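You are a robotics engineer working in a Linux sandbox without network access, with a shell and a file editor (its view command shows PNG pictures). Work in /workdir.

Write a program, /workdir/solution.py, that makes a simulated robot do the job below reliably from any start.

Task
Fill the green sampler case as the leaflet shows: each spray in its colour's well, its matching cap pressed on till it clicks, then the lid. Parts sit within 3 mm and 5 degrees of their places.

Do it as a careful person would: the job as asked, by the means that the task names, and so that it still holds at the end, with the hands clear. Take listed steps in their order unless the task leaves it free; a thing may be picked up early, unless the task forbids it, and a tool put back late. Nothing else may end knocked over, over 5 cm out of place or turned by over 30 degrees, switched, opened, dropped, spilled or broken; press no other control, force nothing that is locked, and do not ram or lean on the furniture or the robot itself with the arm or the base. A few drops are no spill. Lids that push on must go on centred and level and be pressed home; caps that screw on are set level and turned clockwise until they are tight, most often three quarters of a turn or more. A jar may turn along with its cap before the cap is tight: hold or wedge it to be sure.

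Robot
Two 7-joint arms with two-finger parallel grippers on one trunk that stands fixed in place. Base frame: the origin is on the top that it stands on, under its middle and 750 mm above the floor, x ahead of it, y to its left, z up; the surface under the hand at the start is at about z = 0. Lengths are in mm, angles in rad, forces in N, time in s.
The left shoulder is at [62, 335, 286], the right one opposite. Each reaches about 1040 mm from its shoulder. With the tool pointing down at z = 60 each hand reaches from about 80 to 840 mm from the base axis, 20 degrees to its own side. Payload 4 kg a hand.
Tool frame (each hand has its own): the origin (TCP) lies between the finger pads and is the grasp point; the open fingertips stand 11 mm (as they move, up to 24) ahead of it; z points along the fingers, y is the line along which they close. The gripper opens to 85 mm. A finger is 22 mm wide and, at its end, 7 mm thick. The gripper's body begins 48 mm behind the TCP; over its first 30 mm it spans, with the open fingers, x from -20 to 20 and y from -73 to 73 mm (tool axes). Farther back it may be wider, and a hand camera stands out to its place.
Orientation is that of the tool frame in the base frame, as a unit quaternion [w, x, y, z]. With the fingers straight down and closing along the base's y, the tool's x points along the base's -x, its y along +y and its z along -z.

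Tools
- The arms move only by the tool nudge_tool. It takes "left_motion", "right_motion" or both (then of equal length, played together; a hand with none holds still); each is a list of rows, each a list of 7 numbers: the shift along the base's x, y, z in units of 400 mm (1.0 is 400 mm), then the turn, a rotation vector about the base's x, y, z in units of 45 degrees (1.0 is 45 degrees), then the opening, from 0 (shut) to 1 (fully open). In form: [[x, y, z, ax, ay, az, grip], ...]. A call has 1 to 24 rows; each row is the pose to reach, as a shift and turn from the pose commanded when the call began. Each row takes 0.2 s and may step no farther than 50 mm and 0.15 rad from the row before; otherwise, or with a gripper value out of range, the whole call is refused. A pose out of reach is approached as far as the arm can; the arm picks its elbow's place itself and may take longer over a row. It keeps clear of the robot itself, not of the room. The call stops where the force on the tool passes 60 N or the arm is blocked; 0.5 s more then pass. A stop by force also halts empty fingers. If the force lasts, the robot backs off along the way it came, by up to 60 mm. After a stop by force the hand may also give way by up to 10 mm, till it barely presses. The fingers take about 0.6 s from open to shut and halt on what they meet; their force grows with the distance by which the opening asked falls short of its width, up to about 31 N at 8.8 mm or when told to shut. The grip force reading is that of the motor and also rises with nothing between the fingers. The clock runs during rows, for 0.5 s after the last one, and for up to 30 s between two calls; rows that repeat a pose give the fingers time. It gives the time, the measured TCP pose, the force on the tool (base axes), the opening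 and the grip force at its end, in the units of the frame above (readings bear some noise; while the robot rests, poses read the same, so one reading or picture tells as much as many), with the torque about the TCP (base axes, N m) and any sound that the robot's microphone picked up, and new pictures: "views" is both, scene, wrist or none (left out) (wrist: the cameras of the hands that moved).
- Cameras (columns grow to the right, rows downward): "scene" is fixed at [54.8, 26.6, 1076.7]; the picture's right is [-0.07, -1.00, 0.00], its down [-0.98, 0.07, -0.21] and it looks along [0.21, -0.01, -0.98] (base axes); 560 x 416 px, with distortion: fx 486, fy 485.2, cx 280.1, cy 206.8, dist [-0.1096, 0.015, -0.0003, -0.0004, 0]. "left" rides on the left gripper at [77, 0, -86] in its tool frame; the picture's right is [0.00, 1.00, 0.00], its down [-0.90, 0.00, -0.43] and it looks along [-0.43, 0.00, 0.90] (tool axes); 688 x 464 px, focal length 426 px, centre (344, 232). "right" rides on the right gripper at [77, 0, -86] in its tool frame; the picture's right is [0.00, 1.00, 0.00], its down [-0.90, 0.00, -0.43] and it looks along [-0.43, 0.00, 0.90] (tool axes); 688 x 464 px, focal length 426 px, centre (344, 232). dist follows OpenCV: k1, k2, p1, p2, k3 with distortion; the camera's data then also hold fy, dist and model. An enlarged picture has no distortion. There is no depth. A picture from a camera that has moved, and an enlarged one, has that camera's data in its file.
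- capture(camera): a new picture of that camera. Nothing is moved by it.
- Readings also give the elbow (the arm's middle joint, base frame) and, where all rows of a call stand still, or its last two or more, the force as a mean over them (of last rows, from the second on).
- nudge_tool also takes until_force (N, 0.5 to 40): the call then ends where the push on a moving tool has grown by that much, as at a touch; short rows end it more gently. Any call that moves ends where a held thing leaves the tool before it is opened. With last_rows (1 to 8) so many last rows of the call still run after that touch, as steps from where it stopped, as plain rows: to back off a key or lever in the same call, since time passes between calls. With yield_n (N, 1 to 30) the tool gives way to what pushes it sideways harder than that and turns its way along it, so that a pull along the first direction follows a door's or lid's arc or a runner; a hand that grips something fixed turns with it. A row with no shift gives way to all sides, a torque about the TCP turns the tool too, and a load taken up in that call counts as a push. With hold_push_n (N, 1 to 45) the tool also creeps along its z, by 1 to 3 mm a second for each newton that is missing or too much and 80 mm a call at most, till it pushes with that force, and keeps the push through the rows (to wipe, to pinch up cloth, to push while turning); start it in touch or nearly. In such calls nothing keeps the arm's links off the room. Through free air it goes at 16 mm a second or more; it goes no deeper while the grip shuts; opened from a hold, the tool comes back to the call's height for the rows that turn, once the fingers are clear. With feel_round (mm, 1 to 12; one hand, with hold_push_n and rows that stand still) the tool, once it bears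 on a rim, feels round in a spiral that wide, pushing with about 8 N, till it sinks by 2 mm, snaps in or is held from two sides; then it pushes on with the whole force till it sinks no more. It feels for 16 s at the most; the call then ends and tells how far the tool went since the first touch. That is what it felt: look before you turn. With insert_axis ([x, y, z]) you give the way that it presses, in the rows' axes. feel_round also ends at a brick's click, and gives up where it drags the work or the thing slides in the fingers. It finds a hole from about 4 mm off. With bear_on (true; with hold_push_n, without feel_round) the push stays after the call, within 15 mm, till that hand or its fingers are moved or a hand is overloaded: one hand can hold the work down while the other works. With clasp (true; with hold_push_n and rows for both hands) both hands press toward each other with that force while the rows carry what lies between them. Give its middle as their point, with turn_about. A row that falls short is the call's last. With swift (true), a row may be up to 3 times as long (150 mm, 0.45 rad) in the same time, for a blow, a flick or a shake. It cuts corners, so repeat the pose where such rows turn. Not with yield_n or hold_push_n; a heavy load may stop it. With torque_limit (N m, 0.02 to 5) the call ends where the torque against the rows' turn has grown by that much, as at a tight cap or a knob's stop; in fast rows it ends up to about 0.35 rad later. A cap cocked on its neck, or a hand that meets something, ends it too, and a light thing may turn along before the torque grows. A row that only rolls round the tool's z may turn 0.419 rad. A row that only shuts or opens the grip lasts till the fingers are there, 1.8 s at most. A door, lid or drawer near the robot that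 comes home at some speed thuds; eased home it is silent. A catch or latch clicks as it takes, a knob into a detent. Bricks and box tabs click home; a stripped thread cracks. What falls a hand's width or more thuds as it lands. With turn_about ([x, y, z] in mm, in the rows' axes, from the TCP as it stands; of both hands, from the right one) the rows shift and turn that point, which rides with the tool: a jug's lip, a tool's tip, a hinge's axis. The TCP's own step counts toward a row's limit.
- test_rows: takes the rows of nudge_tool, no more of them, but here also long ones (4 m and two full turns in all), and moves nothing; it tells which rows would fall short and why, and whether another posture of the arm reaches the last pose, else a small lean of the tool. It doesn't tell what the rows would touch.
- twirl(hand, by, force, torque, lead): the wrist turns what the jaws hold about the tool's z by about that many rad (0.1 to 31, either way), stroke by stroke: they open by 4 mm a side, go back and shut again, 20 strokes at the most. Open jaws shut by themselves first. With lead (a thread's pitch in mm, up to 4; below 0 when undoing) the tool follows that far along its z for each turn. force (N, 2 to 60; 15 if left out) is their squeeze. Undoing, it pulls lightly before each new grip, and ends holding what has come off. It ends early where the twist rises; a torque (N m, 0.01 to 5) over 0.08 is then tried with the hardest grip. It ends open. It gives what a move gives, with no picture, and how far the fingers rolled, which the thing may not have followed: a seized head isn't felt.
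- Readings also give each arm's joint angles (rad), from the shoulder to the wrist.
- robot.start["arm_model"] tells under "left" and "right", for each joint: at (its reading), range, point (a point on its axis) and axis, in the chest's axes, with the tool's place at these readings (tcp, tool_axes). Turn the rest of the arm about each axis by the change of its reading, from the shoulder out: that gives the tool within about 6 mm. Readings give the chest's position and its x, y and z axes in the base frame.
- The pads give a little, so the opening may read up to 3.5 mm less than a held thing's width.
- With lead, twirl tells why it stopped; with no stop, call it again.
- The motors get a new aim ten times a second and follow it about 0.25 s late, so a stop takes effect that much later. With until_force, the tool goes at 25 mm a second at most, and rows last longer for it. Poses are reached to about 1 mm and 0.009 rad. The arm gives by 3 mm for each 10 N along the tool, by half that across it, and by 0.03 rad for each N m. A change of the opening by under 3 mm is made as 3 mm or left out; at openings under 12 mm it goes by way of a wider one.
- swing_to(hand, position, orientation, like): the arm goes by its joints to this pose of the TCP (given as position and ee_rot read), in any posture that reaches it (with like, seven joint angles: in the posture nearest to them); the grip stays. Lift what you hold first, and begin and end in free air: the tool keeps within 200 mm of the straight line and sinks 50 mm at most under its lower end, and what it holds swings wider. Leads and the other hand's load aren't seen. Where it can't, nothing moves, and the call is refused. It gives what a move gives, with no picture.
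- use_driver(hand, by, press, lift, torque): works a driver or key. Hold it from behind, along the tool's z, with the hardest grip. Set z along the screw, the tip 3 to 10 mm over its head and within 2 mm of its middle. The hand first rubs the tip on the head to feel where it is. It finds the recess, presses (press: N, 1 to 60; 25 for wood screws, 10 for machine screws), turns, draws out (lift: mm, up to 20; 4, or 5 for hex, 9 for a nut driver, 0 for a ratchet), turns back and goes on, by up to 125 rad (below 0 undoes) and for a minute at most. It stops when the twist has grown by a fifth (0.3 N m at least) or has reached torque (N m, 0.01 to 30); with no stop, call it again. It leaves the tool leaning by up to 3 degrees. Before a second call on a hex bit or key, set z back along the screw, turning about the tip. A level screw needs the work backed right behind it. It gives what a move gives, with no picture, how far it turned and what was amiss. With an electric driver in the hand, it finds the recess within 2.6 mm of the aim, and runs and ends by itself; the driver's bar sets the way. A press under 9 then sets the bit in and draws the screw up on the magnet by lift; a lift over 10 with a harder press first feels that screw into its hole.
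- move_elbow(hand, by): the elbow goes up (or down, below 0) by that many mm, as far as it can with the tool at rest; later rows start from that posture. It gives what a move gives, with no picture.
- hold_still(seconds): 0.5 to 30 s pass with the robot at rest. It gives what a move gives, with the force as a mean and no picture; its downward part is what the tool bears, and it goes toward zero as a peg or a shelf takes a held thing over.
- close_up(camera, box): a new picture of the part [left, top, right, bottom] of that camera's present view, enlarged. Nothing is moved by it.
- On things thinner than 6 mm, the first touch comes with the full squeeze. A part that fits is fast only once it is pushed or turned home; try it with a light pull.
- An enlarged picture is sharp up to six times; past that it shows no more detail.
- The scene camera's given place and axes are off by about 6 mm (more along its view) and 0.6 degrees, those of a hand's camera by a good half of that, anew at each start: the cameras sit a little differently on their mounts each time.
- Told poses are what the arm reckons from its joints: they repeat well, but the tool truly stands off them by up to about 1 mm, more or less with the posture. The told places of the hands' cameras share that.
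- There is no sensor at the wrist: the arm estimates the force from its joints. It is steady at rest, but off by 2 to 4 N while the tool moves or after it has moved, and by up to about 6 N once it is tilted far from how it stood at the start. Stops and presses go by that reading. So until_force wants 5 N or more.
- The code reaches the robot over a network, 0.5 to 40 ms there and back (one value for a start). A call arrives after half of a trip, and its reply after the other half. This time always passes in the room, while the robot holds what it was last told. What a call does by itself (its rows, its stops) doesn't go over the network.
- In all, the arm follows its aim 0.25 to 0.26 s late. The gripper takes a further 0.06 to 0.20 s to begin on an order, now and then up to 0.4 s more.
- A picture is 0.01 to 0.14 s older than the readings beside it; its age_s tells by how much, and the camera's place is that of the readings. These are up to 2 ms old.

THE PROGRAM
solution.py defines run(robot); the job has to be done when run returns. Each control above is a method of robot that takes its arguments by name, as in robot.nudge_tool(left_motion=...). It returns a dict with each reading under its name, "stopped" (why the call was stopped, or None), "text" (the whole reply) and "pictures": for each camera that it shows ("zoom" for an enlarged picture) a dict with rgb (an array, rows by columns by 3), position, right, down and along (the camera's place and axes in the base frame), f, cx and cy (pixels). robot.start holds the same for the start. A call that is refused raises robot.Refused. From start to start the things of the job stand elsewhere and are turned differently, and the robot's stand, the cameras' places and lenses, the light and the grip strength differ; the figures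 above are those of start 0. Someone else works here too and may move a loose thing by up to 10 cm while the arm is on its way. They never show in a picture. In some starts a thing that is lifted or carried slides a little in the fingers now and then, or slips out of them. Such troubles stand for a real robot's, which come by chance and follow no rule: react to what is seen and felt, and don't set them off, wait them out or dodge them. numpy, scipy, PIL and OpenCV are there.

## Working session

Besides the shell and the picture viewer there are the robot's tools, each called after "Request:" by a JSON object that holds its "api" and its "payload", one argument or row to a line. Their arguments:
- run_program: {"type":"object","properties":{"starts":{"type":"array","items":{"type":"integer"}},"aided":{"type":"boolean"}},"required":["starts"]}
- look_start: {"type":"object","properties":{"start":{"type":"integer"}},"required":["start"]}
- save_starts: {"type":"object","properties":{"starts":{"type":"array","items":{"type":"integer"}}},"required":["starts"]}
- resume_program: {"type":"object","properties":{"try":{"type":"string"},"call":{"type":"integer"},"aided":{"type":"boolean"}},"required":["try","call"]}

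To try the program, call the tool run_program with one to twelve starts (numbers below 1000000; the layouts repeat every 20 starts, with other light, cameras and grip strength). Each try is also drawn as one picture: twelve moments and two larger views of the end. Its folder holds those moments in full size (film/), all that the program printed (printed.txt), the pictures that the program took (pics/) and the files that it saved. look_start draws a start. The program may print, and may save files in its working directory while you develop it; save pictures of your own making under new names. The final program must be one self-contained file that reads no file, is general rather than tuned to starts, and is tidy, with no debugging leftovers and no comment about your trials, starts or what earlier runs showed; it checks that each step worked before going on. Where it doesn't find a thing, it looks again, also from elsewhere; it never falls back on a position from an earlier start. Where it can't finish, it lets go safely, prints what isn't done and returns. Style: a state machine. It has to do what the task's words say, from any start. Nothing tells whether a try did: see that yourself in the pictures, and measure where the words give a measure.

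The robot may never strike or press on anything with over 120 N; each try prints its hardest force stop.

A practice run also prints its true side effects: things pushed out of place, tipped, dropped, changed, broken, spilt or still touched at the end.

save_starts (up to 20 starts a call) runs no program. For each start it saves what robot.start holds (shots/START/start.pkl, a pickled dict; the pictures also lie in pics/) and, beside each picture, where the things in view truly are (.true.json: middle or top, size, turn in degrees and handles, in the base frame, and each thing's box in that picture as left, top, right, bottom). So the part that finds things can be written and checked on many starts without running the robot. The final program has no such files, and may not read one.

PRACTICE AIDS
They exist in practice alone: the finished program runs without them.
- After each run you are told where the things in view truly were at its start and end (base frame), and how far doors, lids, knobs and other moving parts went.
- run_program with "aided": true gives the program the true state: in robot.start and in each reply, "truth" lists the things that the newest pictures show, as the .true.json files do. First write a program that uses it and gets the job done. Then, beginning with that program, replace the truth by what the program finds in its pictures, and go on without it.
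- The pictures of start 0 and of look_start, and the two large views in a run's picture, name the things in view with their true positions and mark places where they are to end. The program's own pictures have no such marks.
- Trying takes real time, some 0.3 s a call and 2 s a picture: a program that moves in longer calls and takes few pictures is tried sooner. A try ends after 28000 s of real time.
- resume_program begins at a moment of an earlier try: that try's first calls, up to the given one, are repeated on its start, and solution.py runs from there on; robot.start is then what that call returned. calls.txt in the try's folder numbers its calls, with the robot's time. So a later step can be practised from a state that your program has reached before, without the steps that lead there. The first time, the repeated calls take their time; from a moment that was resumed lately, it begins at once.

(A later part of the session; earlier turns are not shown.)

Request:
{"api": "run_program", "payload": {
  "starts": [158,159,160,161,162,163,164,165,166]
}}

```text
start 158: the program ran to its end; ended at 828 s after 436 calls; force stops 0; side effects: none; picture: runs/061_start158/film.png
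truly, at the start (base frame, mm): sampler case middle [370.0, 17.0, 25.0], turned -171.0 degrees; foam insert middle [407.0, 343.0, 32.0], turned -165.0 degrees; sampler lid middle [491.0, -215.0, 42.0], turned 177.0 degrees; yellow sample spray middle [273.0, 206.0, 44.0], turned -90.0 degrees; pink sample spray middle [273.0, 350.0, 44.0], turned -90.0 degrees; purple sample spray middle [273.0, 158.0, 44.0], turned -90.0 degrees; blue sample spray middle [273.0, 302.0, 44.0], turned -90.0 degrees; orange sample spray middle [273.0, 254.0, 44.0], turned -90.0 degrees; pink spray cap middle [327.0, -313.0, 9.0], turned 131.0 degrees; purple spray cap middle [229.0, -222.0, 18.0], turned 86.0 degrees; blue spray cap middle [181.0, -89.0, 9.0], turned -75.0 degrees; orange spray cap middle [228.0, -120.0, 18.0], turned 116.0 degrees; sampler leaflet middle [621.0, 64.0, 133.0], turned -87.0 degrees; sampler kit board middle [331.0, 50.0, 11.0], turned -90.0 degrees
truly, at the end (base frame, mm): sampler case middle [380.0, 20.0, 25.0], turned -171.0 degrees; foam insert middle [381.0, 21.0, 35.0], turned 9.0 degrees; sampler lid middle [381.0, 21.0, 76.0], turned -171.0 degrees; yellow sample spray middle [318.0, 10.0, 67.0], turned -73.0 degrees; pink sample spray middle [350.0, 16.0, 67.0], turned -98.0 degrees; purple sample spray middle [381.0, 21.0, 67.0], turned 14.0 degrees; blue sample spray middle [413.0, 26.0, 67.0], turned -88.0 degrees; orange sample spray middle [444.0, 32.0, 67.0], turned -60.0 degrees; yellow spray cap middle [318.0, 10.0, 95.0], turned -169.0 degrees; pink spray cap middle [350.0, 16.0, 95.0], turned 25.0 degrees; purple spray cap middle [381.0, 21.0, 95.0], turned 25.0 degrees; blue spray cap middle [413.0, 26.0, 95.0], turned 24.0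 degrees; orange spray cap middle [444.0, 32.0, 95.0], turned -26.0 degrees
The sampler case is filled and closed.

start 159: the program ran to its end; ended at 780 s after 416 calls; force stops 0; side effects: none; picture: runs/061_start159/film.png
truly, at the start (base frame, mm): sampler case middle [318.0, 13.0, 25.0], turned -89.0 degrees; foam insert middle [366.0, 270.0, 32.0], turned 62.0 degrees; sampler lid middle [397.0, -221.0, 44.0], turned -89.0 degrees; yellow sample spray middle [250.0, 168.0, 44.0], turned -89.0 degrees; pink sample spray middle [247.0, 312.0, 44.0], turned -89.0 degrees; purple sample spray middle [251.0, 120.0, 44.0], turned -89.0 degrees; blue sample spray middle [248.0, 264.0, 44.0], turned -89.0 degrees; orange sample spray middle [249.0, 216.0, 44.0], turned -89.0 degrees; yellow spray cap middle [200.0, -252.0, 18.0], turned -1.0 degrees; pink spray cap middle [335.0, -110.0, 18.0], turned 71.0 degrees; purple spray cap middle [199.0, -202.0, 18.0], turned 57.0 degrees; blue spray cap middle [315.0, -220.0, 18.0], turned 63.0 degrees; orange spray cap middle [311.0, -355.0, 9.0], turned -132.0 degrees; sampler leaflet middle [623.0, -67.0, 133.0], turned -91.0 degrees; sampler kit board middle [310.0, 13.0, 11.0], turned -89.0 degrees
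truly, at the end (base frame, mm): sampler case middle [317.0, 8.0, 25.0], turned -89.0 degrees; foam insert middle [316.0, 9.0, 35.0], turned -89.0 degrees; sampler lid middle [316.0, 9.0, 76.0], turned 91.0 degrees; yellow sample spray middle [314.0, 73.0, 67.0], turned -19.0 degrees; pink sample spray middle [316.0, 41.0, 67.0], turned 165.0 degrees; purple sample spray middle [317.0, 10.0, 67.0], turned -73.0 degrees; blue sample spray middle [317.0, -22.0, 67.0], turned -69.0 degrees; orange sample spray middle [318.0, -56.0, 67.0], turned 166.0 degrees; yellow spray cap middle [314.0, 73.0, 95.0], turned 76.0 degrees; pink spray cap middle [316.0, 41.0, 95.0], turned 16.0 degrees; purple spray cap middle [317.0, 10.0, 95.0], turned 75.0 degrees; blue spray cap middle [317.0, -22.0, 95.0], turned -104.0 degrees; orange spray cap middle [318.0, -56.0, 95.0], turned 72.0 degrees
The sampler case is filled and closed.

start 160: the program ran to its end; ended at 834 s after 442 calls; force stops 0; side effects: none; picture: runs/061_start160/film.png
truly, at the start (base frame, mm): sampler case middle [284.0, 73.0, 25.0], turned -162.0 degrees; foam insert middle [469.0, 358.0, 32.0], turned -129.0 degrees; sampler lid middle [417.0, -189.0, 44.0], turned -90.0 degrees; yellow sample spray middle [275.0, 202.0, 44.0], turned -90.0 degrees; pink sample spray middle [274.0, 346.0, 44.0], turned -90.0 degrees; purple sample spray middle [275.0, 154.0, 44.0], turned -90.0 degrees; blue sample spray middle [275.0, 298.0, 44.0], turned -90.0 degrees; orange sample spray middle [275.0, 250.0, 44.0], turned -90.0 degrees; yellow spray cap middle [361.0, -80.0, 18.0], turned -169.0 degrees; pink spray cap middle [226.0, -283.0, 18.0], turned 167.0 degrees; purple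 spray cap middle [175.0, -137.0, 8.0], turned -166.0 degrees; blue spray cap middle [364.0, -289.0, 18.0], turned -174.0 degrees; orange spray cap middle [177.0, -55.0, 9.0], turned 172.0 degrees; sampler kit board middle [333.0, 46.0, 11.0], turned -90.0 degrees; sampler leaflet middle [622.0, 0.0, 133.0], turned -87.0 degrees
truly, at the end (base frame, mm): sampler case middle [283.0, 73.0, 25.0], turned -162.0 degrees; foam insert middle [284.0, 74.0, 35.0], turned -162.0 degrees; sampler lid middle [283.0, 74.0, 76.0], turned 18.0 degrees; yellow sample spray middle [345.0, 94.0, 67.0], turned 107.0 degrees; pink sample spray middle [314.0, 83.0, 67.0], turned 97.0 degrees; purple sample spray middle [283.0, 74.0, 67.0], turned -163.0 degrees; blue sample spray middle [253.0, 64.0, 67.0], turned 108.0 degrees; orange sample spray middle [223.0, 53.0, 67.0], turned 145.0 degrees; yellow spray cap middle [345.0, 94.0, 95.0], turned 14.0 degrees; pink spray cap middle [314.0, 83.0, 95.0], turned -147.0 degrees; purple spray cap middle [283.0, 74.0, 95.0], turned -77.0 degrees; blue spray cap middle [253.0, 64.0, 95.0], turned 133.0 degrees; orange spray cap middle [223.0, 53.0, 95.0], turned -133.0 degrees
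Trouble: the pink cap did not go home.
Trouble: the left arm finds no free way.
The sampler case is filled and closed.

start 161: the program ran to its end; ended at 843 s after 443 calls; force stops 0; side effects: none; picture: runs/061_start161/film.png
truly, at the start (base frame, mm): sampler case middle [327.0, 53.0, 25.0], turned 136.0 degrees; foam insert middle [323.0, 314.0, 32.0], turned -112.0 degrees; sampler lid middle [362.0, -226.0, 44.0], turned -90.0 degrees; yellow sample spray middle [222.0, 165.0, 44.0], turned -90.0 degrees; pink sample spray middle [222.0, 309.0, 44.0], turned -90.0 degrees; purple sample spray middle [222.0, 117.0, 44.0], turned -90.0 degrees; blue sample spray middle [222.0, 261.0, 44.0], turned -90.0 degrees; orange sample spray middle [222.0, 213.0, 44.0], turned -90.0 degrees; yellow spray cap middle [259.0, -172.0, 18.0], turned -153.0 degrees; pink spray cap middle [215.0, -320.0, 18.0], turned -19.0 degrees; purple spray cap middle [117.0, -125.0, 8.0], turned -145.0 degrees; blue spray cap middle [284.0, -343.0, 8.0], turned -93.0 degrees; orange spray cap middle [166.0, -224.0, 18.0], turned -152.0 degrees; sampler leaflet middle [561.0, 57.0, 133.0], turned -86.0 degrees; sampler kit board middle [280.0, 9.0, 11.0], turned -90.0 degrees
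truly, at the end (base frame, mm): sampler case middle [326.0, 52.0, 25.0], turned 136.0 degrees; foam insert middle [325.0, 52.0, 35.0], turned -44.0 degrees; sampler lid middle [325.0, 53.0, 76.0], turned 136.0 degrees; yellow sample spray middle [278.0, 96.0, 67.0], turned 10.0 degrees; pink sample spray middle [302.0, 74.0, 67.0], turned -84.0 degrees; purple sample spray middle [326.0, 52.0, 67.0], turned -111.0 degrees; blue sample spray middle [349.0, 30.0, 67.0], turned 143.0 degrees; orange sample spray middle [372.0, 8.0, 67.0], turned 54.0 degrees; yellow spray cap middle [278.0, 96.0, 95.0], turned -146.0 degrees; pink spray cap middle [302.0, 74.0, 95.0], turned -28.0 degrees; purple spray cap middle [326.0, 52.0, 95.0], turned 10.0 degrees; blue spray cap middle [349.0, 30.0, 95.0], turned -139.0 degrees; orange spray cap middle [372.0, 8.0, 95.0], turned -46.0 degrees
Trouble: the orange spray did not go home.
The sampler case is filled and closed.

start 162: the program ran to its end; ended at 915 s after 472 calls; force stops 0; side effects: none; picture: runs/061_start162/film.png
truly, at the start (base frame, mm): sampler case middle [365.0, 25.0, 25.0], turned 28.0 degrees; foam insert middle [486.0, 332.0, 30.0], turned 23.0 degrees; sampler lid middle [381.0, -199.0, 44.0], turned 95.0 degrees; yellow sample spray middle [275.0, 199.0, 44.0], turned -90.0 degrees; pink sample spray middle [275.0, 343.0, 44.0], turned -90.0 degrees; purple sample spray middle [275.0, 151.0, 44.0], turned -90.0 degrees; blue sample spray middle [275.0, 295.0, 44.0], turned -90.0 degrees; orange sample spray middle [275.0, 247.0, 44.0], turned -90.0 degrees; yellow spray cap middle [290.0, -250.0, 18.0], turned -98.0 degrees; pink spray cap middle [362.0, -72.0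, 18.0], turned 134.0 degrees; purple spray cap middle [187.0, -185.0, 9.0], turned -159.0 degrees; blue spray cap middle [228.0, -136.0, 18.0], turned -94.0 degrees; orange spray cap middle [262.0, -310.0, 9.0], turned -158.0 degrees; sampler leaflet middle [606.0, 20.0, 133.0], turned -87.0 degrees; sampler kit board middle [333.0, 43.0, 11.0], turned -90.0 degrees
truly, at the end (base frame, mm): sampler case middle [372.0, 30.0, 25.0], turned 29.0 degrees; foam insert middle [372.0, 31.0, 35.0], turned 29.0 degrees; sampler lid middle [372.0, 32.0, 76.0], turned -151.0 degrees; yellow sample spray middle [315.0, 0.0, 67.0], turned -36.0 degrees; pink sample spray middle [344.0, 17.0, 67.0], turned -78.0 degrees; purple sample spray middle [372.0, 31.0, 67.0], turned 32.0 degrees; blue sample spray middle [400.0, 46.0, 67.0], turned -70.0 degrees; orange sample spray middle [429.0, 62.0, 67.0], turned -41.0 degrees; yellow spray cap middle [315.0, 0.0, 95.0], turned -133.0 degrees; pink spray cap middle [344.0, 17.0, 95.0], turned 14.0 degrees; purple spray cap middle [372.0, 31.0, 95.0], turned 43.0 degrees; blue spray cap middle [400.0, 46.0, 95.0], turned 43.0 degrees; orange spray cap middle [429.0, 62.0, 95.0], turned 39.0 degrees
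Trouble: the yellow cap did not go home.
The sampler case is filled and closed.

start 163: the program ran to its end; ended at 921 s after 472 calls; force stops 0; side effects: none; picture: runs/061_start163/film.png
truly, at the start (base frame, mm): sampler case middle [298.0, -45.0, 25.0], turned -134.0 degrees; foam insert middle [398.0, 310.0, 32.0], turned -67.0 degrees; sampler lid middle [364.0, -235.0, 44.0], turned -90.0 degrees; yellow sample spray middle [223.0, 156.0, 44.0], turned -90.0 degrees; pink sample spray middle [223.0, 300.0, 44.0], turned -90.0 degrees; purple sample spray middle [223.0, 108.0, 44.0], turned -90.0 degrees; blue sample spray middle [223.0, 252.0, 44.0], turned -90.0 degrees; orange sample spray middle [223.0, 204.0, 44.0], turned -90.0 degrees; yellow spray cap middle [132.0, -182.0, 9.0], turned -61.0 degrees; pink spray cap middle [428.0, -292.0, 9.0], turned -79.0 degrees; purple spray cap middle [230.0, -282.0, 18.0], turned 103.0 degrees; blue spray cap middle [148.0, -364.0, 9.0], turned 62.0 degrees; orange spray cap middle [283.0, -212.0, 18.0], turned -60.0 degrees; sampler leaflet middle [572.0, -37.0, 133.0], turned -94.0 degrees; sampler kit board middle [281.0, 0.0, 11.0], turned -90.0 degrees
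truly, at the end (base frame, mm): sampler case middle [300.0, -39.0, 25.0], turned -134.0 degrees; foam insert middle [300.0, -38.0, 35.0], turned 46.0 degrees; sampler lid middle [301.0, -38.0, 76.0], turned 45.0 degrees; yellow sample spray middle [256.0, -83.0, 67.0], turned -134.0 degrees; pink sample spray middle [278.0, -61.0, 67.0], turned 18.0 degrees; purple sample spray middle [300.0, -38.0, 67.0], turned 91.0 degrees; blue sample spray middle [323.0, -15.0, 67.0], turned -156.0 degrees; orange sample spray middle [345.0, 8.0, 67.0], turned 144.0 degrees; yellow spray cap middle [256.0, -83.0, 95.0], turned 152.0 degrees; pink spray cap middle [278.0, -61.0, 95.0], turned 65.0 degrees; purple spray cap middle [300.0, -38.0, 95.0], turned 61.0 degrees; blue spray cap middle [323.0, -15.0, 95.0], turned 63.0 degrees; orange spray cap middle [345.0, 8.0, 95.0], turned 151.0 degrees
Trouble: the left arm stopped short (stopped in row 8 (left hand): the held thing left the tool; the commanded pose is now the measured one).
Trouble: the right arm stopped short (out of reach).
Trouble: the left arm could not rise (stopped in row 6 (left hand): the held thing left the tool; the commanded pose is now the measured one).
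The sampler case is filled and closed.

start 164: the program ran to its end; ended at 892 s after 444 calls; force stops 0; side effects: none; picture: runs/061_start164/film.png
truly, at the start (base frame, mm): sampler case middle [280.0, 39.0, 25.0], turned -44.0 degrees; foam insert middle [388.0, 359.0, 32.0], turned -102.0 degrees; sampler lid middle [388.0, -180.0, 44.0], turned -91.0 degrees; yellow sample spray middle [258.0, 214.0, 44.0], turned -91.0 degrees; pink sample spray middle [262.0, 358.0, 44.0], turned -91.0 degrees; purple sample spray middle [257.0, 166.0, 44.0], turned -91.0 degrees; blue sample spray middle [260.0, 310.0, 44.0], turned -91.0 degrees; orange sample spray middle [259.0, 262.0, 44.0], turned -91.0 degrees; yellow spray cap middle [196.0, -208.0, 18.0], turned 175.0 degrees; pink spray cap middle [185.0, -264.0, 18.0], turned -62.0 degrees; purple spray cap middle [303.0, -75.0, 18.0], turned -6.0 degrees; blue spray cap middle [292.0, -269.0, 18.0], turned -25.0 degrees; orange spray cap middle [243.0, -309.0, 9.0], turned -8.0 degrees; sampler leaflet middle [608.0, 41.0, 133.0], turned -95.0 degrees; sampler kit board middle [311.0, 57.0, 11.0], turned -91.0 degrees
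truly, at the end (base frame, mm): sampler case middle [272.0, 39.0, 25.0], turned -43.0 degrees; foam insert middle [271.0, 39.0, 35.0], turned 137.0 degrees; sampler lid middle [271.0, 39.0, 76.0], turned 137.0 degrees; yellow sample spray middle [317.0, -5.0, 67.0], turned 56.0 degrees; pink sample spray middle [294.0, 17.0, 67.0], turned 55.0 degrees; purple sample spray middle [270.0, 39.0, 67.0], turned 160.0 degrees; blue sample spray middle [247.0, 60.0, 67.0], turned 86.0 degrees; orange sample spray middle [224.0, 84.0, 67.0], turned 51.0 degrees; yellow spray cap middle [317.0, -5.0, 95.0], turned -28.0 degrees; pink spray cap middle [294.0, 17.0, 95.0], turned -148.0 degrees; purple spray cap middle [270.0, 39.0, 95.0], turned 66.0 degrees; blue spray cap middle [247.0, 60.0, 95.0], turned -148.0 degrees; orange spray cap middle [224.0, 84.0, 95.0], turned 162.0 degrees
Trouble: the purple cap did not go home.
The sampler case is filled and closed.

start 165: the program ran to its end; ended at 834 s after 436 calls; force stops 0; side effects: none; picture: runs/061_start165/film.png
truly, at the start (base frame, mm): sampler case middle [212.0, 40.0, 25.0], turned 169.0 degrees; foam insert middle [320.0, 254.0, 32.0], turned -90.0 degrees; sampler lid middle [418.0, -268.0, 44.0], turned 2.0 degrees; yellow sample spray middle [223.0, 156.0, 44.0], turned -90.0 degrees; pink sample spray middle [223.0, 300.0, 44.0], turned -90.0 degrees; purple sample spray middle [223.0, 108.0, 44.0], turned -90.0 degrees; blue sample spray middle [223.0, 252.0, 44.0], turned -90.0 degrees; orange sample spray middle [223.0, 204.0, 44.0], turned -90.0 degrees; yellow spray cap middle [256.0, -291.0, 17.0], turned 87.0 degrees; pink spray cap middle [133.0, -193.0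, 9.0], turned -137.0 degrees; purple spray cap middle [132.0, -354.0, 8.0], turned -125.0 degrees; blue spray cap middle [311.0, -184.0, 17.0], turned 79.0 degrees; orange spray cap middle [273.0, -221.0, 17.0], turned 45.0 degrees; sampler leaflet middle [555.0, 58.0, 133.0], turned -86.0 degrees; sampler kit board middle [281.0, 0.0, 11.0], turned -90.0 degrees
truly, at the end (base frame, mm): sampler case middle [216.0, 40.0, 25.0], turned 170.0 degrees; foam insert middle [217.0, 41.0, 35.0], turned -10.0 degrees; sampler lid middle [218.0, 41.0, 76.0], turned 170.0 degrees; yellow sample spray middle [155.0, 51.0, 67.0], turned 65.0 degrees; pink sample spray middle [186.0, 46.0, 67.0], turned -55.0 degrees; purple sample spray middle [218.0, 41.0, 67.0], turned 37.0 degrees; blue sample spray middle [249.0, 35.0, 67.0], turned -171.0 degrees; orange sample spray middle [281.0, 29.0, 67.0], turned 71.0 degrees; yellow spray cap middle [155.0, 51.0, 95.0], turned -125.0 degrees; pink spray cap middle [186.0, 46.0, 95.0], turned 8.0 degrees; purple spray cap middle [218.0, 41.0, 95.0], turned 65.0 degrees; blue spray cap middle [249.0, 35.0, 95.0], turned 5.0 degrees; orange spray cap middle [281.0, 29.0, 95.0], turned 5.0 degrees
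The sampler case is filled and closed.

start 166: the program ran to its end; ended at 1227 s after 543 calls; force stops 0; side effects: none; picture: runs/061_start166/film.png
truly, at the start (base frame, mm): sampler case middle [378.0, 52.0, 25.0], turned 93.0 degrees; foam insert middle [406.0, 319.0, 32.0], turned 99.0 degrees; sampler lid middle [384.0, -212.0, 44.0], turned -94.0 degrees; yellow sample spray middle [271.0, 160.0, 44.0], turned -89.0 degrees; pink sample spray middle [269.0, 304.0, 44.0], turned -89.0 degrees; purple sample spray middle [272.0, 112.0, 44.0], turned -89.0 degrees; blue sample spray middle [270.0, 256.0, 44.0], turned -89.0 degrees; orange sample spray middle [270.0, 208.0, 44.0], turned -89.0 degrees; yellow spray cap middle [182.0, -126.0, 8.0], turned -163.0 degrees; pink spray cap middle [326.0, -379.0, 8.0], turned -13.0 degrees; purple spray cap middle [452.0, -319.0, 18.0], turned 90.0 degrees; blue spray cap middle [264.0, -263.0, 18.0], turned -40.0 degrees; orange spray cap middle [391.0, -347.0, 8.0], turned -123.0 degrees; sampler leaflet middle [593.0, 89.0, 133.0], turned -88.0 degrees; sampler kit board middle [332.0, 5.0, 11.0], turned -89.0 degrees
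truly, at the end (base frame, mm): sampler case middle [379.0, 56.0, 25.0], turned 93.0 degrees; foam insert middle [380.0, 56.0, 35.0], turned 93.0 degrees; sampler lid middle [368.0, -227.0, 44.0], turned -80.0 degrees; yellow sample spray middle [384.0, -7.0, 67.0], turned 51.0 degrees; pink sample spray middle [382.0, 25.0, 67.0], turned -57.0 degrees; purple sample spray middle [379.0, 56.0, 67.0], turned 138.0 degrees; blue sample spray middle [378.0, 88.0, 67.0], turned -12.0 degrees; orange sample spray middle [376.0, 121.0, 67.0], turned 19.0 degrees; yellow spray cap middle [384.0, -7.0, 95.0], turned 108.0 degrees; pink spray cap middle [382.0, 25.0, 95.0], turned -105.0 degrees; purple spray cap middle [379.0, 56.0, 95.0], turned -172.0 degrees; blue spray cap middle [378.0, 88.0, 95.0], turned 78.0 degrees; orange spray cap middle [391.0, -347.0, 8.0], turned -123.0 degrees
Trouble: the yellow cap is not where it was.
Trouble: the left arm finds no free way.
Trouble: the left arm stopped short (out of reach).
Trouble: the left arm stopped short (out of reach).
Trouble: the left arm stopped short (out of reach).
Trouble: the left arm stopped short (out of reach).
Trouble: the left arm stopped short (out of reach).
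Trouble: the left arm stopped short (out of reach).
Trouble: the left arm stopped short (out of reach).
Trouble: the left arm stopped short (out of reach).
Trouble: the left arm stopped short (out of reach).
Trouble: the left arm stopped short (out of reach).
Trouble: the left arm stopped short (out of reach).
Trouble: the left arm stopped short (out of reach).
Trouble: the left arm stopped short (out of reach).
Trouble: the left arm stopped short (out of reach).
Trouble: the left arm stopped short (out of reach).
Not in place: orange cap, lid.
```

View /workdir/runs/061_start166/film.png

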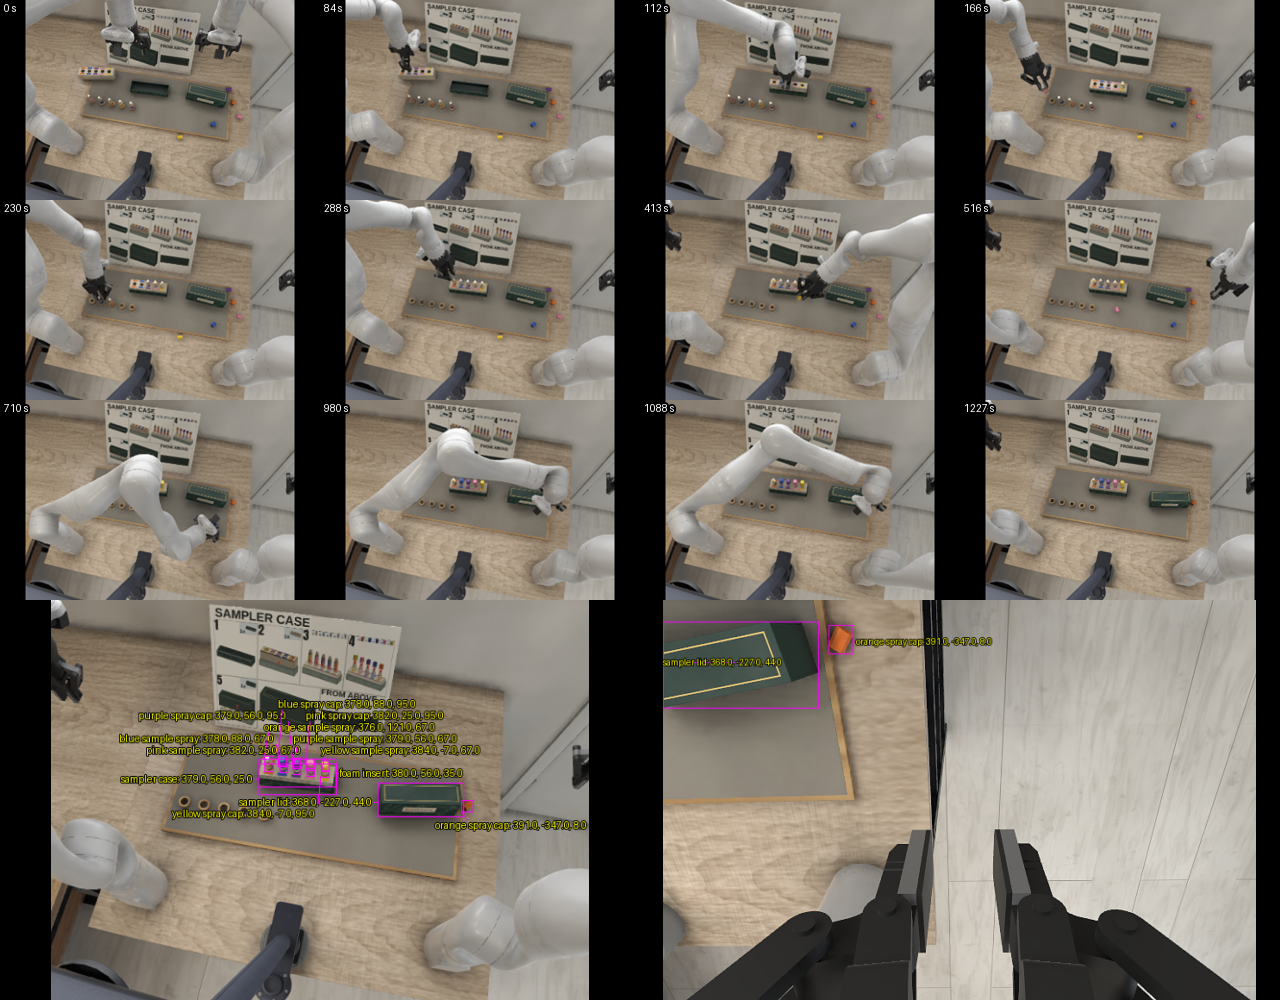

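```bash
cd /workdir && cat runs/061_start166/printed.txt | head -40; sed -n 330,545p runs/061_start166/calls.txt | cut -c1-170
```

```text
Trouble: the yellow cap is not where it was.
Trouble: the left arm finds no free way.
Trouble: the left arm stopped short (out of reach).
Trouble: the left arm stopped short (out of reach).
Trouble: the left arm stopped short (out of reach).
Trouble: the left arm stopped short (out of reach).
Trouble: the left arm stopped short (out of reach).
Trouble: the left arm stopped short (out of reach).
Trouble: the left arm stopped short (out of reach).
Trouble: the left arm stopped short (out of reach).
Trouble: the left arm stopped short (out of reach).
Trouble: the left arm stopped short (out of reach).
Trouble: the left arm stopped short (out of reach).
Trouble: the left arm stopped short (out of reach).
Trouble: the left arm stopped short (out of reach).
Trouble: the left arm stopped short (out of reach).
Trouble: the left arm stopped short (out of reach).
Not in place: orange cap, lid.
330 652.5 s close_up
331 654.6 s nudge_tool
332 654.6 s close_up
333 656.8 s nudge_tool
334 657.9 s nudge_tool
335 657.9 s close_up
336 659.0 s nudge_tool
337 659.9 s nudge_tool
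338 660.8 s nudge_tool
339 665.7 s nudge_tool
340 668.9 s nudge_tool
341 669.6 s nudge_tool
342 671.8 s nudge_tool
343 673.3 s nudge_tool
344 673.3 s close_up
345 678.0 s nudge_tool
346 678.0 s close_up
347 684.1 s nudge_tool
348 686.4 s nudge_tool
349 686.4 s close_up
350 692.0 s nudge_tool
351 693.4 s nudge_tool
352 697.9 s swing_to
353 702.4 s swing_to
354 703.9 s nudge_tool
355 703.9 s close_up
356 705.2 s nudge_tool
357 709.5 s nudge_tool
358 709.5 s close_up
359 710.7 s nudge_tool
360 711.8 s nudge_tool
361 714.1 s nudge_tool
362 714.1 s close_up
363 719.7 s nudge_tool
364 721.0 s nudge_tool
365 721.0 s close_up
366 721.9 s nudge_tool
367 726.8 s swing_to
368 728.3 s nudge_tool
369 728.3 s close_up
370 730.5 s nudge_tool
371 731.6 s nudge_tool
372 731.6 s close_up
373 733.9 s nudge_tool
374 734.8 s nudge_tool
375 735.7 s nudge_tool
376 740.8 s nudge_tool
377 743.5 s nudge_tool
378 744.2 s nudge_tool
379 746.0 s nudge_tool
380 747.5 s nudge_tool
381 747.5 s close_up
382 749.1 s nudge_tool
383 753.5 s swing_to
384 755.0 s nudge_tool
385 758.3 s nudge_tool
386 758.3 s close_up
387 763.4 s nudge_tool
388 768.9 s nudge_tool
389 772.0 s nudge_tool
390 772.7 s nudge_tool
391 774.0 s nudge_tool
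392 779.9 s nudge_tool
393 783.2 s nudge_tool
394 786.6 s nudge_tool
395 786.6 s close_up
396 791.7 s nudge_tool
397 792.6 s nudge_tool
398 796.5 s swing_to
399 800.4 s swing_to
400 802.7 s nudge_tool
401 803.4 s nudge_tool
402 804.7 s nudge_tool
403 806.4 s nudge_tool
404 810.8 s swing_to
405 814.6 s swing_to
406 816.2 s nudge_tool
407 819.5 s nudge_tool
408 819.5 s close_up
409 824.7 s nudge_tool
410 830.3 s nudge_tool
411 833.4 s nudge_tool
412 834.1 s nudge_tool
413 835.4 s nudge_tool
414 841.1 s nudge_tool
415 844.2 s nudge_tool
416 847.5 s nudge_tool
417 847.5 s close_up
418 852.3 s nudge_tool
419 857.8 s nudge_tool
420 860.9 s nudge_tool
421 861.6 s nudge_tool
422 862.9 s nudge_tool
423 868.5 s nudge_tool
424 871.6 s nudge_tool
425 874.4 s nudge_tool
426 874.4 s capture
427 878.9 s nudge_tool
428 879.0 s close_up
429 884.5 s nudge_tool
430 889.9 s nudge_tool
431 893.0 s nudge_tool
432 893.7 s nudge_tool
433 895.0 s nudge_tool
434 900.5 s nudge_tool
435 903.6 s nudge_tool
436 907.0 s nudge_tool
437 907.0 s close_up
438 911.9 s nudge_tool
439 917.4 s nudge_tool
440 920.5 s nudge_tool
441 921.2 s nudge_tool
442 922.6 s nudge_tool
443 928.4 s nudge_tool
444 931.7 s nudge_tool
445 935.8 s nudge_tool
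446 935.8 s close_up
447 941.4 s nudge_tool
448 946.9 s nudge_tool
449 950.0 s nudge_tool
450 950.7 s nudge_tool
451 952.0 s nudge_tool
452 957.7 s nudge_tool
453 960.8 s nudge_tool
454 964.1 s nudge_tool
455 964.1 s close_up
456 969.1 s nudge_tool
457 970.1 s nudge_tool
458 973.5 s swing_to
459 977.2 s swing_to
460 979.5 s nudge_tool
461 980.2 s nudge_tool
462 981.5 s nudge_tool
463 983.2 s nudge_tool
464 987.6 s swing_to
465 991.5 s swing_to
466 993.0 s nudge_tool
467 998.3 s nudge_tool
468 999.4 s nudge_tool
469 999.4 s capture
470 1005.1 s nudge_tool
471 1009.0 s nudge_tool
472 1009.0 s close_up
473 1014.5 s nudge_tool
474 1020.1 s nudge_tool
475 1023.2 s nudge_tool
476 1023.9 s nudge_tool
477 1025.2 s nudge_tool
478 1030.7 s nudge_tool
479 1033.8 s nudge_tool
480 1037.9 s nudge_tool
481 1037.9 s close_up
482 1044.9 s nudge_tool
483 1050.3 s nudge_tool
484 1053.4 s nudge_tool
485 1054.1 s nudge_tool
486 1055.4 s nudge_tool
487 1061.1 s nudge_tool
488 1064.4 s nudge_tool
489 1066.3 s nudge_tool
490 1072.5 s swing_to
491 1074.4 s nudge_tool
492 1074.4 s close_up
493 1079.9 s nudge_tool
494 1085.3 s nudge_tool
495 1088.4 s nudge_tool
496 1089.1 s nudge_tool
497 1090.4 s nudge_tool
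498 1095.9 s nudge_tool
499 1099.0 s nudge_tool
500 1103.1 s nudge_tool
501 1103.1 s close_up
502 1108.8 s nudge_tool
503 1114.3 s nudge_tool
504 1117.4 s nudge_tool
505 1118.1 s nudge_tool
506 1119.4 s nudge_tool
507 1125.1 s nudge_tool
508 1128.2 s nudge_tool
509 1129.9 s nudge_tool
510 1133.3 s swing_to
511 1134.8 s nudge_tool
512 1134.8 s capture
513 1138.3 s nudge_tool
514 1138.3 s close_up
515 1143.8 s nudge_tool
516 1149.6 s nudge_tool
517 1152.7 s nudge_tool
518 1153.4 s nudge_tool
519 1154.7 s nudge_tool
520 1160.3 s nudge_tool
521 1163.4 s nudge_tool
522 1168.8 s nudge_tool
523 1169.7 s nudge_tool
524 1169.7 s close_up
525 1176.5 s nudge_tool
526 1182.1 s nudge_tool
527 1185.2 s nudge_tool
528 1185.9 s nudge_tool
529 1187.2 s nudge_tool
530 1188.9 s nudge_tool
531 1192.9 s swing_to
532 1196.5 s swing_to
533 1198.0 s nudge_tool
534 1201.5 s nudge_tool
535 1201.5 s close_up
536 1206.2 s nudge_tool
537 1211.6 s nudge_tool
538 1214.7 s nudge_tool
539 1216.0 s nudge_tool
540 1218.1 s nudge_tool
541 1222.1 s swing_to
542 1226.0 s swing_to
543 1227.5 s nudge_tool
```

```bash
cd /workdir && wc -l src/* && cat src/e_arm.py
```

```text
   105 src/a_base.py
    98 src/b_parts.py
   261 src/c_fit.py
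    54 src/d_see.py
   390 src/d_things.py
   406 src/e_arm.py
    88 src/f_scene.py
   208 src/g_steps.py
   115 src/h_plan.py
   352 src/i_job.py
  2077 total


# --------------------------------------------------------------------------- the arms


class Trouble(Exception):
    """A step did not go as planned; the job takes stock and tries again."""


class Kinematics:
    """A shoulder-elbow-wrist model of one arm, for choosing postures and checking ways."""

    def __init__(self, model, chest, outward):
        points = np.array(model["point"] + [model["tcp"]], float)
        axes, tool = unit(np.array(model["axis"], float)), np.array(model["tool_axes"], float).T
        for i, at in enumerate(model["at"]):
            back = Rotation.from_rotvec(-at * axes[i]).as_matrix()
            points[i + 1:] = (points[i + 1:] - points[i]) @ back.T + points[i]
            axes[i + 1:], tool = axes[i + 1:] @ back.T, back @ tool
        self.shoulder = points[1] + chest
        self.lengths = np.diff(points[[1, 3, 5, 7], 2])
        self.signs, self.tool = np.sign(axes.sum(1)), tool
        self.limits = np.array(model["range"], float)
        outwards = np.arange(-70, 130, 2.5)
        self.swivels = np.radians(outward * outwards)
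        self.swivel_costs = np.where(np.abs(outwards - 15) <= 55, np.radians(np.abs(outwards - 15)), np.inf)

    def forward(self, joints):
        """The elbow, the wrist and the tool's pose."""
        frame, places = shift(*self.shoulder), []
        for i, value in enumerate(np.degrees(joints * self.signs)):
            frame = frame @ turn(Y if i % 2 else Z, value)
            if i in (2, 4, 6):
                frame = frame @ shift(z=self.lengths[i // 2 - 1])
                places.append(frame[:3, 3])
        return places[0], places[1], frame @ pose(self.tool)

    @staticmethod
    def euler(m):
        first, last = np.arctan2(m[:, 1, 2], m[:, 0, 2]), np.arctan2(m[:, 2, 1], -m[:, 2, 0])
        bend = np.arccos(np.clip(m[:, 2, 2], -1, 1))
        flipped = np.c_[first - np.copysign(np.pi, first), -bend, last - np.copysign(np.pi, last)]
        return np.c_[first, bend, last], flipped

    def solutions(self, target):
        """Joint angles for a pose over all elbow places, and how awkward each is."""
        upper, fore, hand = self.lengths
        reach = target[:3, 3] - hand * target[:3, 2] - self.shoulder
        span = norm(reach)
        bend = (span ** 2 - upper ** 2 - fore ** 2) / (2 * upper * fore)
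        if abs(bend) >= 1:
            return np.full((1, 7), 9.0), np.array([np.inf])
        way = reach / span
        up = unit(Z - way * way[2])
        out = (span ** 2 + upper ** 2 - fore ** 2) / (2 * span)
        elbows = out * way + np.sqrt(upper ** 2 - out ** 2) * (
            np.outer(np.cos(self.swivels), up) + np.outer(np.sin(self.swivels), np.cross(up, way)))
        z_upper, z_fore = elbows / upper, (reach - elbows) / fore
        hinge = unit(np.cross(z_upper, z_fore))
        upper_axes, fore_axes = (np.stack([np.cross(hinge, z), hinge, z], 2) for z in (z_upper, z_fore))
        wrist_axes = fore_axes.transpose(0, 2, 1) @ target[:3, :3] @ self.tool.T
        joints = np.vstack([np.c_[a, np.full(len(a), np.arccos(bend)), b]
                            for a in self.euler(upper_axes) for b in self.euler(wrist_axes)]) * self.signs
        return joints, self.awkward(joints) + np.tile(self.swivel_costs, 4)

    def spare(self, joints):
        """How far each joint is from the end of the range that is used."""
        room = np.minimum(joints - self.limits[:, 0], self.limits[:, 1] - joints)
        return room - (0.25, 0.25, 0.25, 0.08, 0.25, 0.15, 0.25)

    def awkward(self, joints):
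        spare = self.spare(joints)
        cost = 4 * np.maximum(0.25 - spare, 0).sum(-1) + 3 * np.maximum(0.4 - np.abs(joints[..., 5]), 0)
        return np.where(spare.min(-1) > 0, cost, np.inf)

    def posture(self, target, near=None):
        """The most comfortable joint angles for a pose, and their cost (inf if there are none)."""
        joints, cost = self.solutions(target)
        cost = cost + 0.5 * (joints[:, 1] < 0) + 0.5 * (joints[:, 5] < 0)
        if near is not None:
            cost = cost + 0.15 * np.abs(joints - near).max(1)
        best = np.argmin(cost)
        return joints[best], cost[best]

    def trace(self, joints, frames):
        """The postures that the arm passes when it follows these poses, or None if it can't."""
        passed, least = [], np.minimum(self.spare(joints), 0) - 0.03
        for frame in frames:
            options, _ = self.solutions(frame)
            best = np.argmin(norm(options - joints, axis=1))
            if np.any(self.spare(options[best]) < least) or np.abs(options[best] - joints).max() > 0.5:
                return None
            joints = options[best]
            passed.append(joints)
        return passed

    def solids(self, joints, margin=0.0):
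        """The arm in a posture, for the other one to keep clear of."""
        elbow, wrist, tool = self.forward(joints)
        links = [(self.shoulder, elbow, 104), (elbow, wrist, 104), (wrist, tool[:3, 3], 190)]
        return [Solid(along((a + b) / 2, b - a), np.add((width, width, norm(b - a) + 80), 2 * margin), True)
                for a, b, width in links]

    def link_balls(self, joints):
        elbow, wrist, _ = self.forward(joints)
        points = np.vstack([np.linspace(self.shoulder, elbow, 8)[3:], np.linspace(elbow, wrist, 7)[1:]])
        return np.c_[points, np.full(len(points), 52.0)]


def between(start, end, stride=40.0, degrees=7.0):
    """Poses in even steps after the start, up to the end."""
    way, spin = end[:3, 3] - start[:3, 3], rotvec(end[:3, :3] @ start[:3, :3].T)
    count = max(1, int(np.ceil(max(norm(way) / stride, np.degrees(norm(spin)) / degrees))))
    return [pose(Rotation.from_rotvec(spin * s).as_matrix() @ start[:3, :3], start[:3, 3] + way * s)
            for s in np.arange(1, count + 1) / count]


def through(waypoints, **pace):
    return [frame for a, b in zip(waypoints, waypoints[1:]) for frame in between(a, b, **pace)]


def raised(frame, z):
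    return moved(frame, Z * max(0.0, z - frame[2, 3]))


def station(arm, x, y, z, yaw=0, pitch=0):
    """A pose to look down from, given for the left arm and mirrored for the right one."""
    return level((x, y * arm.side, z), 180 + yaw * arm.side) @ turn(Y, pitch) @ DOWN


class Link:
    """The robot, its latest readings and the number of clicks that it has heard."""

    def __init__(self, robot):
        self.robot, self.readings, self.clicks = robot, dict(robot.start), 0

    def call(self, control, **arguments):
        try:
            reply = getattr(self.robot, control)(**arguments)
        except self.robot.Refused as refusal:
            raise Trouble(f"{control} was refused: {refusal}") from None
        self.readings.update(reply)
        self.clicks += any(sound in str(reply.get("heard")) for sound in ("snap", "click"))
        return reply


class Arm:
    """One arm: its moves, its fingers and its camera."""

    def __init__(self, link, name):
        self.link, self.name = link, name
        self.side = 1 if name == "left" else -1
        start = link.robot.start
        self.model = Kinematics(start["arm_model"][name], np.array(start["chest position"]), self.side)
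        self.aim, self.opening = self.pose, OPEN
        self.mount, self.told_mount, self.gains = NOMINAL_MOUNT, NOMINAL_MOUNT, np.ones(3)
        self.parking = station(self, 330, 470, 330)
        self.dice = np.random.default_rng(0)
        self.held = self.grip = None  # the thing in the fingers, and its pose in the tool frame

    def reading(self, key):
        return np.array(self.link.readings[f"{self.name}_{key}"], float)

    @property
    def pose(self):
        return pose(Rotation.from_quat(np.roll(self.reading("ee_rot"), -1)).as_matrix(), self.reading("position"))

    @property
    def joints(self):
        return self.reading("joint angles")

    @property
    def gap(self):
        return float(self.reading("finger_gap"))

    @property
    def load(self):
        """The pose of the held thing."""
        return self.pose @ self.grip

    @property
    def width(self):
        """The size of the held thing between the fingers."""
        return self.held.width(inv(self.grip))

    # ---- moves

    def follow(self, frames, settle=0, free=True, **options):
        """Plays poses as rows. After a free move the aim is drawn toward what the arm reads."""
        frames = list(frames) + [frames[-1]] * settle
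        while frames:
            batch, frames = frames[:24], frames[24:]
            rows = [[*((f[:3, 3] - self.aim[:3, 3]) / 400), *(rotvec(f[:3, :3] @ self.aim[:3, :3].T) / (np.pi / 4)),
                     self.opening / OPEN] for f in batch]
            reply = self.link.call("nudge_tool", **{self.name + "_motion": np.array(rows).tolist()}, **options)
            self.aim = batch[-1]
            off = inv(self.aim) @ self.pose
            short = free and (norm(off[:3, 3]) > 4 or norm(rotvec(off[:3, :3])) > 0.04)
            if reply["stopped"] or short:
                self.aim = self.pose
                if free:
                    raise Trouble(f"the {self.name} arm stopped short ({reply['stopped'] or 'out of reach'})")
                return reply
        if free and settle:
            self.aim = self.aim @ twist(0.3 * untwist(off))
        return reply

    def line(self, target, stride=40.0, settle=2, **options):
        return self.follow(between(self.aim, target, stride), settle, **options)

    def steer(self, target, point=(0, 0, 0)):
        """Brings a point of the tool frame as near to its place in a close pose as the arm can.

        The arm takes its aim in steps of 1 mm and 0.01 rad; a slight lean makes up for the rest.
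        """
        for _ in range(3):
            self.aim = now = self.pose
            turns = 0.01 * (np.round(difference(now, target)[3:] / 0.01) + grid(range(-2, 3), range(-2, 3), (0,)))
            misses = apply(target, point) - now[:3, 3] - Rotation.from_rotvec(turns).apply(now[:3, :3] @ point)
            steps = np.c_[np.round(misses), turns]
            cost = norm((misses - steps[:, :3])[:, :2], axis=1) + 10 * norm(turns - difference(now, target)[3:], axis=1)
            best = steps[np.argmin(cost + 0.08 * steps.any(1))]
            if not best.any():
                break
            self.line(nudged(now, best), stride=10, settle=1)
        self.aim = self.pose

    def feel(self, target, force, stride=5.0):
        """Goes straight to a pose and says whether it met something on the way."""
        return bool(self.line(target, stride, settle=1, free=False, until_force=force)["stopped"])

    def lower(self, depth, force, stride=2.0):
        return self.feel(moved(self.aim, -depth * Z), force, stride)

    def rise(self, height, stride=15.0):
        """Goes straight up, also out of a touch."""
        reply = self.line(moved(self.aim, height * Z), stride, free=False)
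        self.aim = self.pose
        if reply["stopped"]:
            raise Trouble(f"the {self.name} arm could not rise ({reply['stopped']})")

    def lift_clear(self, solids):
        self.rise(self.hover(self.aim, solids)[2, 3] - self.aim[2, 3])

    def set_opening(self, opening, rows=1):
        self.opening = float(np.clip(opening, 0, OPEN))
        return self.follow([self.aim] * rows, free=False)

    def swing(self, joints, halvings=2):
        """Goes by the joints to a posture; if that is refused, in shorter legs. Says whether it got there."""
        target = self.model.forward(joints)[2]
        try:
            reply = self.link.call("swing_to", hand=self.name, position=target[:3, 3].tolist(), like=joints.tolist(),
                                   orientation=np.roll(Rotation.from_matrix(target[:3, :3]).as_quat(), 1).tolist())
        except Trouble:
            return halvings > 0 and all(self.swing(end, halvings - 1) for end in ((self.joints + joints) / 2, joints))
        self.aim = target
        if reply["stopped"] or norm(self.pose[:3, 3] - target[:3, 3]) > 4:
            self.aim = self.pose
            raise Trouble(f"the {self.name} arm's swing stopped short ({reply['stopped']})")
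        return True

    def balls(self):
        load = [self.held.solid(self.grip).balls()] if self.held else []
        return np.vstack([hand_balls(self.gap)] + load)

    def hover(self, target, solids):
        """The lowest pose straight above the target that is well clear of the solids."""
        frames = arranged(np.arange(0, 300, 4.0)[:, None] * Z, [target])
        tight = np.flatnonzero(clearance(self.balls(), frames, solids) < 15)
        return frames[min(tight[-1] + 1, len(frames) - 1) if len(tight) else 0]

    def keeps_clear(self, frames, postures, solids, margin):
        """Whether a way keeps the margin; near its ends, as much as the ends do."""
        gaps = clearance(self.balls(), frames, solids)
        places = np.array(frames)[:, :3, 3]
        needed = np.full(len(frames), float(margin))
        for end in (0, -1):
            needed = np.minimum(needed, gaps[end] - 1 + 0.2 * norm(places - places[end], axis=1))
        links = np.array([self.model.link_balls(joints) for joints in postures[::2]])
        rooms = np.array([(solid.distance(links[..., :3]) - links[..., 3]).min(1) for solid in solids])
        return np.all(gaps >= needed) and np.all(rooms > np.minimum(rooms[:, :1] - 8, 5))

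    def straight_way(self, waypoints, solids, joints):
        """The posture at the end of a way by rows, or None if it is not free."""
        postures = self.model.trace(joints, through(waypoints, stride=25, degrees=6))
        fine = [waypoints[0]] + through(waypoints, stride=12, degrees=4)
        return postures[-1] if postures and self.keeps_clear(fine, postures, solids, 14) else None

    def travel(self, target, solids):
        """Takes the tool to a pose: by rows over the lowest free way, else by its joints."""
        options, costs = self.model.solutions(target)
        if not np.isfinite(costs.min()):
            raise Trouble(f"a pose is out of the {self.name} arm's reach")
        for tries in range(4):
            for height in (0, 130, 180, 240, 320):
                for way in self.routes(self.aim, raised(self.aim, height), raised(target, height), target):
                    end = self.straight_way(way, solids, self.joints)
                    if end is not None and costs[np.argmin(norm(options - end, axis=1))] < costs.min() + 0.6 + tries:
                        return self.follow(through(way), settle=3)
            for a, postures, b in itertools.islice(self.detours(target, solids, tries), 1):
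                self.line(a, settle=0)
                if all(self.swing(joints) for joints in postures):
                    return self.follow(through([self.aim, b, target]), settle=3)
        raise Trouble(f"the {self.name} arm finds no free way")

    def detours(self, target, solids, tries):
        """Ways by the joints: a pose in free air to begin at, the postures to pass, and one to end at.

        The first try goes directly or by a usual posture; later ones by postures drawn at random.
        """
        start, end = self.joints, self.model.posture(target, self.joints)[0]
        exits, entries = self.lifts(self.aim, start, solids), self.lifts(target, end, solids)
        if tries == 0:
            pairs = sorted(itertools.product(exits, entries), key=lambda ends: sum(frame[2, 3] for frame, _ in ends))
            for (a, at_a), (b, at_b) in pairs:
                if postures := self.swings(at_a, at_b, solids):
                    yield a, postures, b
            hubs = [self.model.posture(station(self, 380, 250, z, yaw))[0]
                    for z, yaw in grid((330, 480), (0, 100, -100))]
        else:
            hubs = start + (end - start) * self.dice.uniform(0.2, 0.8, (120, 1))
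            hubs += self.dice.normal(0, 0.2 + 0.2 * tries, hubs.shape)
            hubs = sorted((hub for hub in hubs[self.model.spare(hubs).min(1) > 0]
                           if clearance(self.balls(), self.model.forward(hub)[2], solids)[0] >= 60),
                          key=lambda hub: norm(hub - start) + norm(hub - end))
        for hub in hubs:
            out = next(((a, leg) for a, at_a in exits if (leg := self.swings(at_a, hub, solids))), None)
            back = out and next(((b, leg) for b, at_b in entries if (leg := self.swings(hub, at_b, solids))), None)
            if back:
                yield out[0], out[1] + back[1], back[0]

    @staticmethod
    def routes(start, a, b, target):
        """The way over a and b that turns the short way round, then the one that rolls the long way."""
        yield [start, a, b, target]
        spin = rotvec(b[:3, :3] @ a[:3, :3].T)
        if abs(spin[2]) > 1.5:
            middle = pose(Rotation.from_rotvec(spin / 2).as_matrix() @ a[:3, :3], (a[:3, 3] + b[:3, 3]) / 2)
            yield [start, a, middle @ turn(Z, 180), b, target]

    def lifts(self, frame, joints, solids):
        """Poses in free air that rows reach from this one, with their postures."""
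        middle = unit((380, 250 * self.side, 330) - frame[:3, 3])
        usual = [0 * Z, 40 * Z, 100 * Z, 180 * Z, 100 * middle, 200 * middle]
        for shifts in (usual, cone(70, 60, 8) + cone(130, 60, 8)):
            ends = arranged(shifts, [frame])
            ends = ends[clearance(self.balls(), ends, solids) > 40]
            reached = [(end, self.straight_way([frame, end], solids, joints)) for end in ends]
            reached = [(end, posture) for end, posture in reached if posture is not None]
            if reached:
                break
        return reached[:6]

    def swings(self, start, end, solids):
        """The postures at which to stop on a way by the joints; none if that way is not free."""
        postures = np.linspace(start, end, 3 + int(np.abs(end - start).max() / 0.06))
        frames = np.array([self.model.forward(joints)[2] for joints in postures])
        if clearance(self.balls(), frames, solids).min() < 35 or not self.keeps_clear(frames, postures, solids, 0):
            return []
        places = frames[:, :3, 3]
        chord = np.linspace(places[0], places[-1], len(places))
        if norm(places - chord, axis=1).max() < 120 and places[:, 2].min() > chord[:, 2].min() - 30:
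            return [end]
        halves = [self.swings(start, (start + end) / 2, solids), self.swings((start + end) / 2, end, solids)]
        return halves[0] + halves[1] if all(halves) else []

    # ---- the camera

    def calibrate(self, shots):
        """Learns the camera's place from (picture, tool pose) pairs taken with open fingers."""
        told = np.array([inv(tool) @ told_camera(picture) for picture, tool in shots])
        self.told_mount = pose(Rotation.from_matrix(told[:, :3, :3]).mean().as_matrix(), told[:, :3, 3].mean(0))
        mount = camera_mount([View(picture, self.told_mount, self.told_mount) for picture, _ in shots])
        if mount is None:
            raise Trouble(f"the {self.name} camera could not be calibrated")
        self.mount = mount

    def balance(self, view, board):
        """Takes the colour cast out of this camera's pictures, by the grey of the board in one of them."""
        pixels = view.project(apply(board.frame, grid(range(-310, 311, 10), range(-110, 111, 10), (4.5,))))
        self.gains = self.gains * board.GREY / np.median(view.read(view.rgb, pixels[view.shows(pixels)]), 0)

    def snap(self):
        return self.link.call("capture", camera=self.name)["pictures"][self.name]

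    def view(self, picture):
        view = View(picture, self.told_mount, self.mount, self.gains)
        in_tool = view.from_tool()
        for hull in hand_hulls(self.gap):
            view.hidden |= in_tool.outline(hull)
        view.hidden = cv2.dilate(view.hidden, np.ones((3, 3), np.uint8), iterations=int(1 + view.f / 426))
        return view

    def look(self, at=None, span=None):
        """A picture; with a point and a span (mm), an enlarged one of that much around the point."""
        if at is not None:
            local = apply(inv(self.pose @ self.mount), at)
            whole = self.link.robot.start["pictures"][self.name]
            size = np.array(whole["rgb"].shape[1::-1], float)
            half = size / 2 * max(whole["f"] * span / max(local[2], 1) / size[1], 1 / 6)
            if local[2] > 30 and half[1] < size[1] / 2:
                middle = np.clip(whole["f"] * local[:2] / local[2] + size / 2, half, size - half)
                box = np.r_[middle - half, middle + half].tolist()
                return self.view(self.link.call("close_up", camera=self.name, box=box)["pictures"]["zoom"])
        return self.view(self.snap())
```

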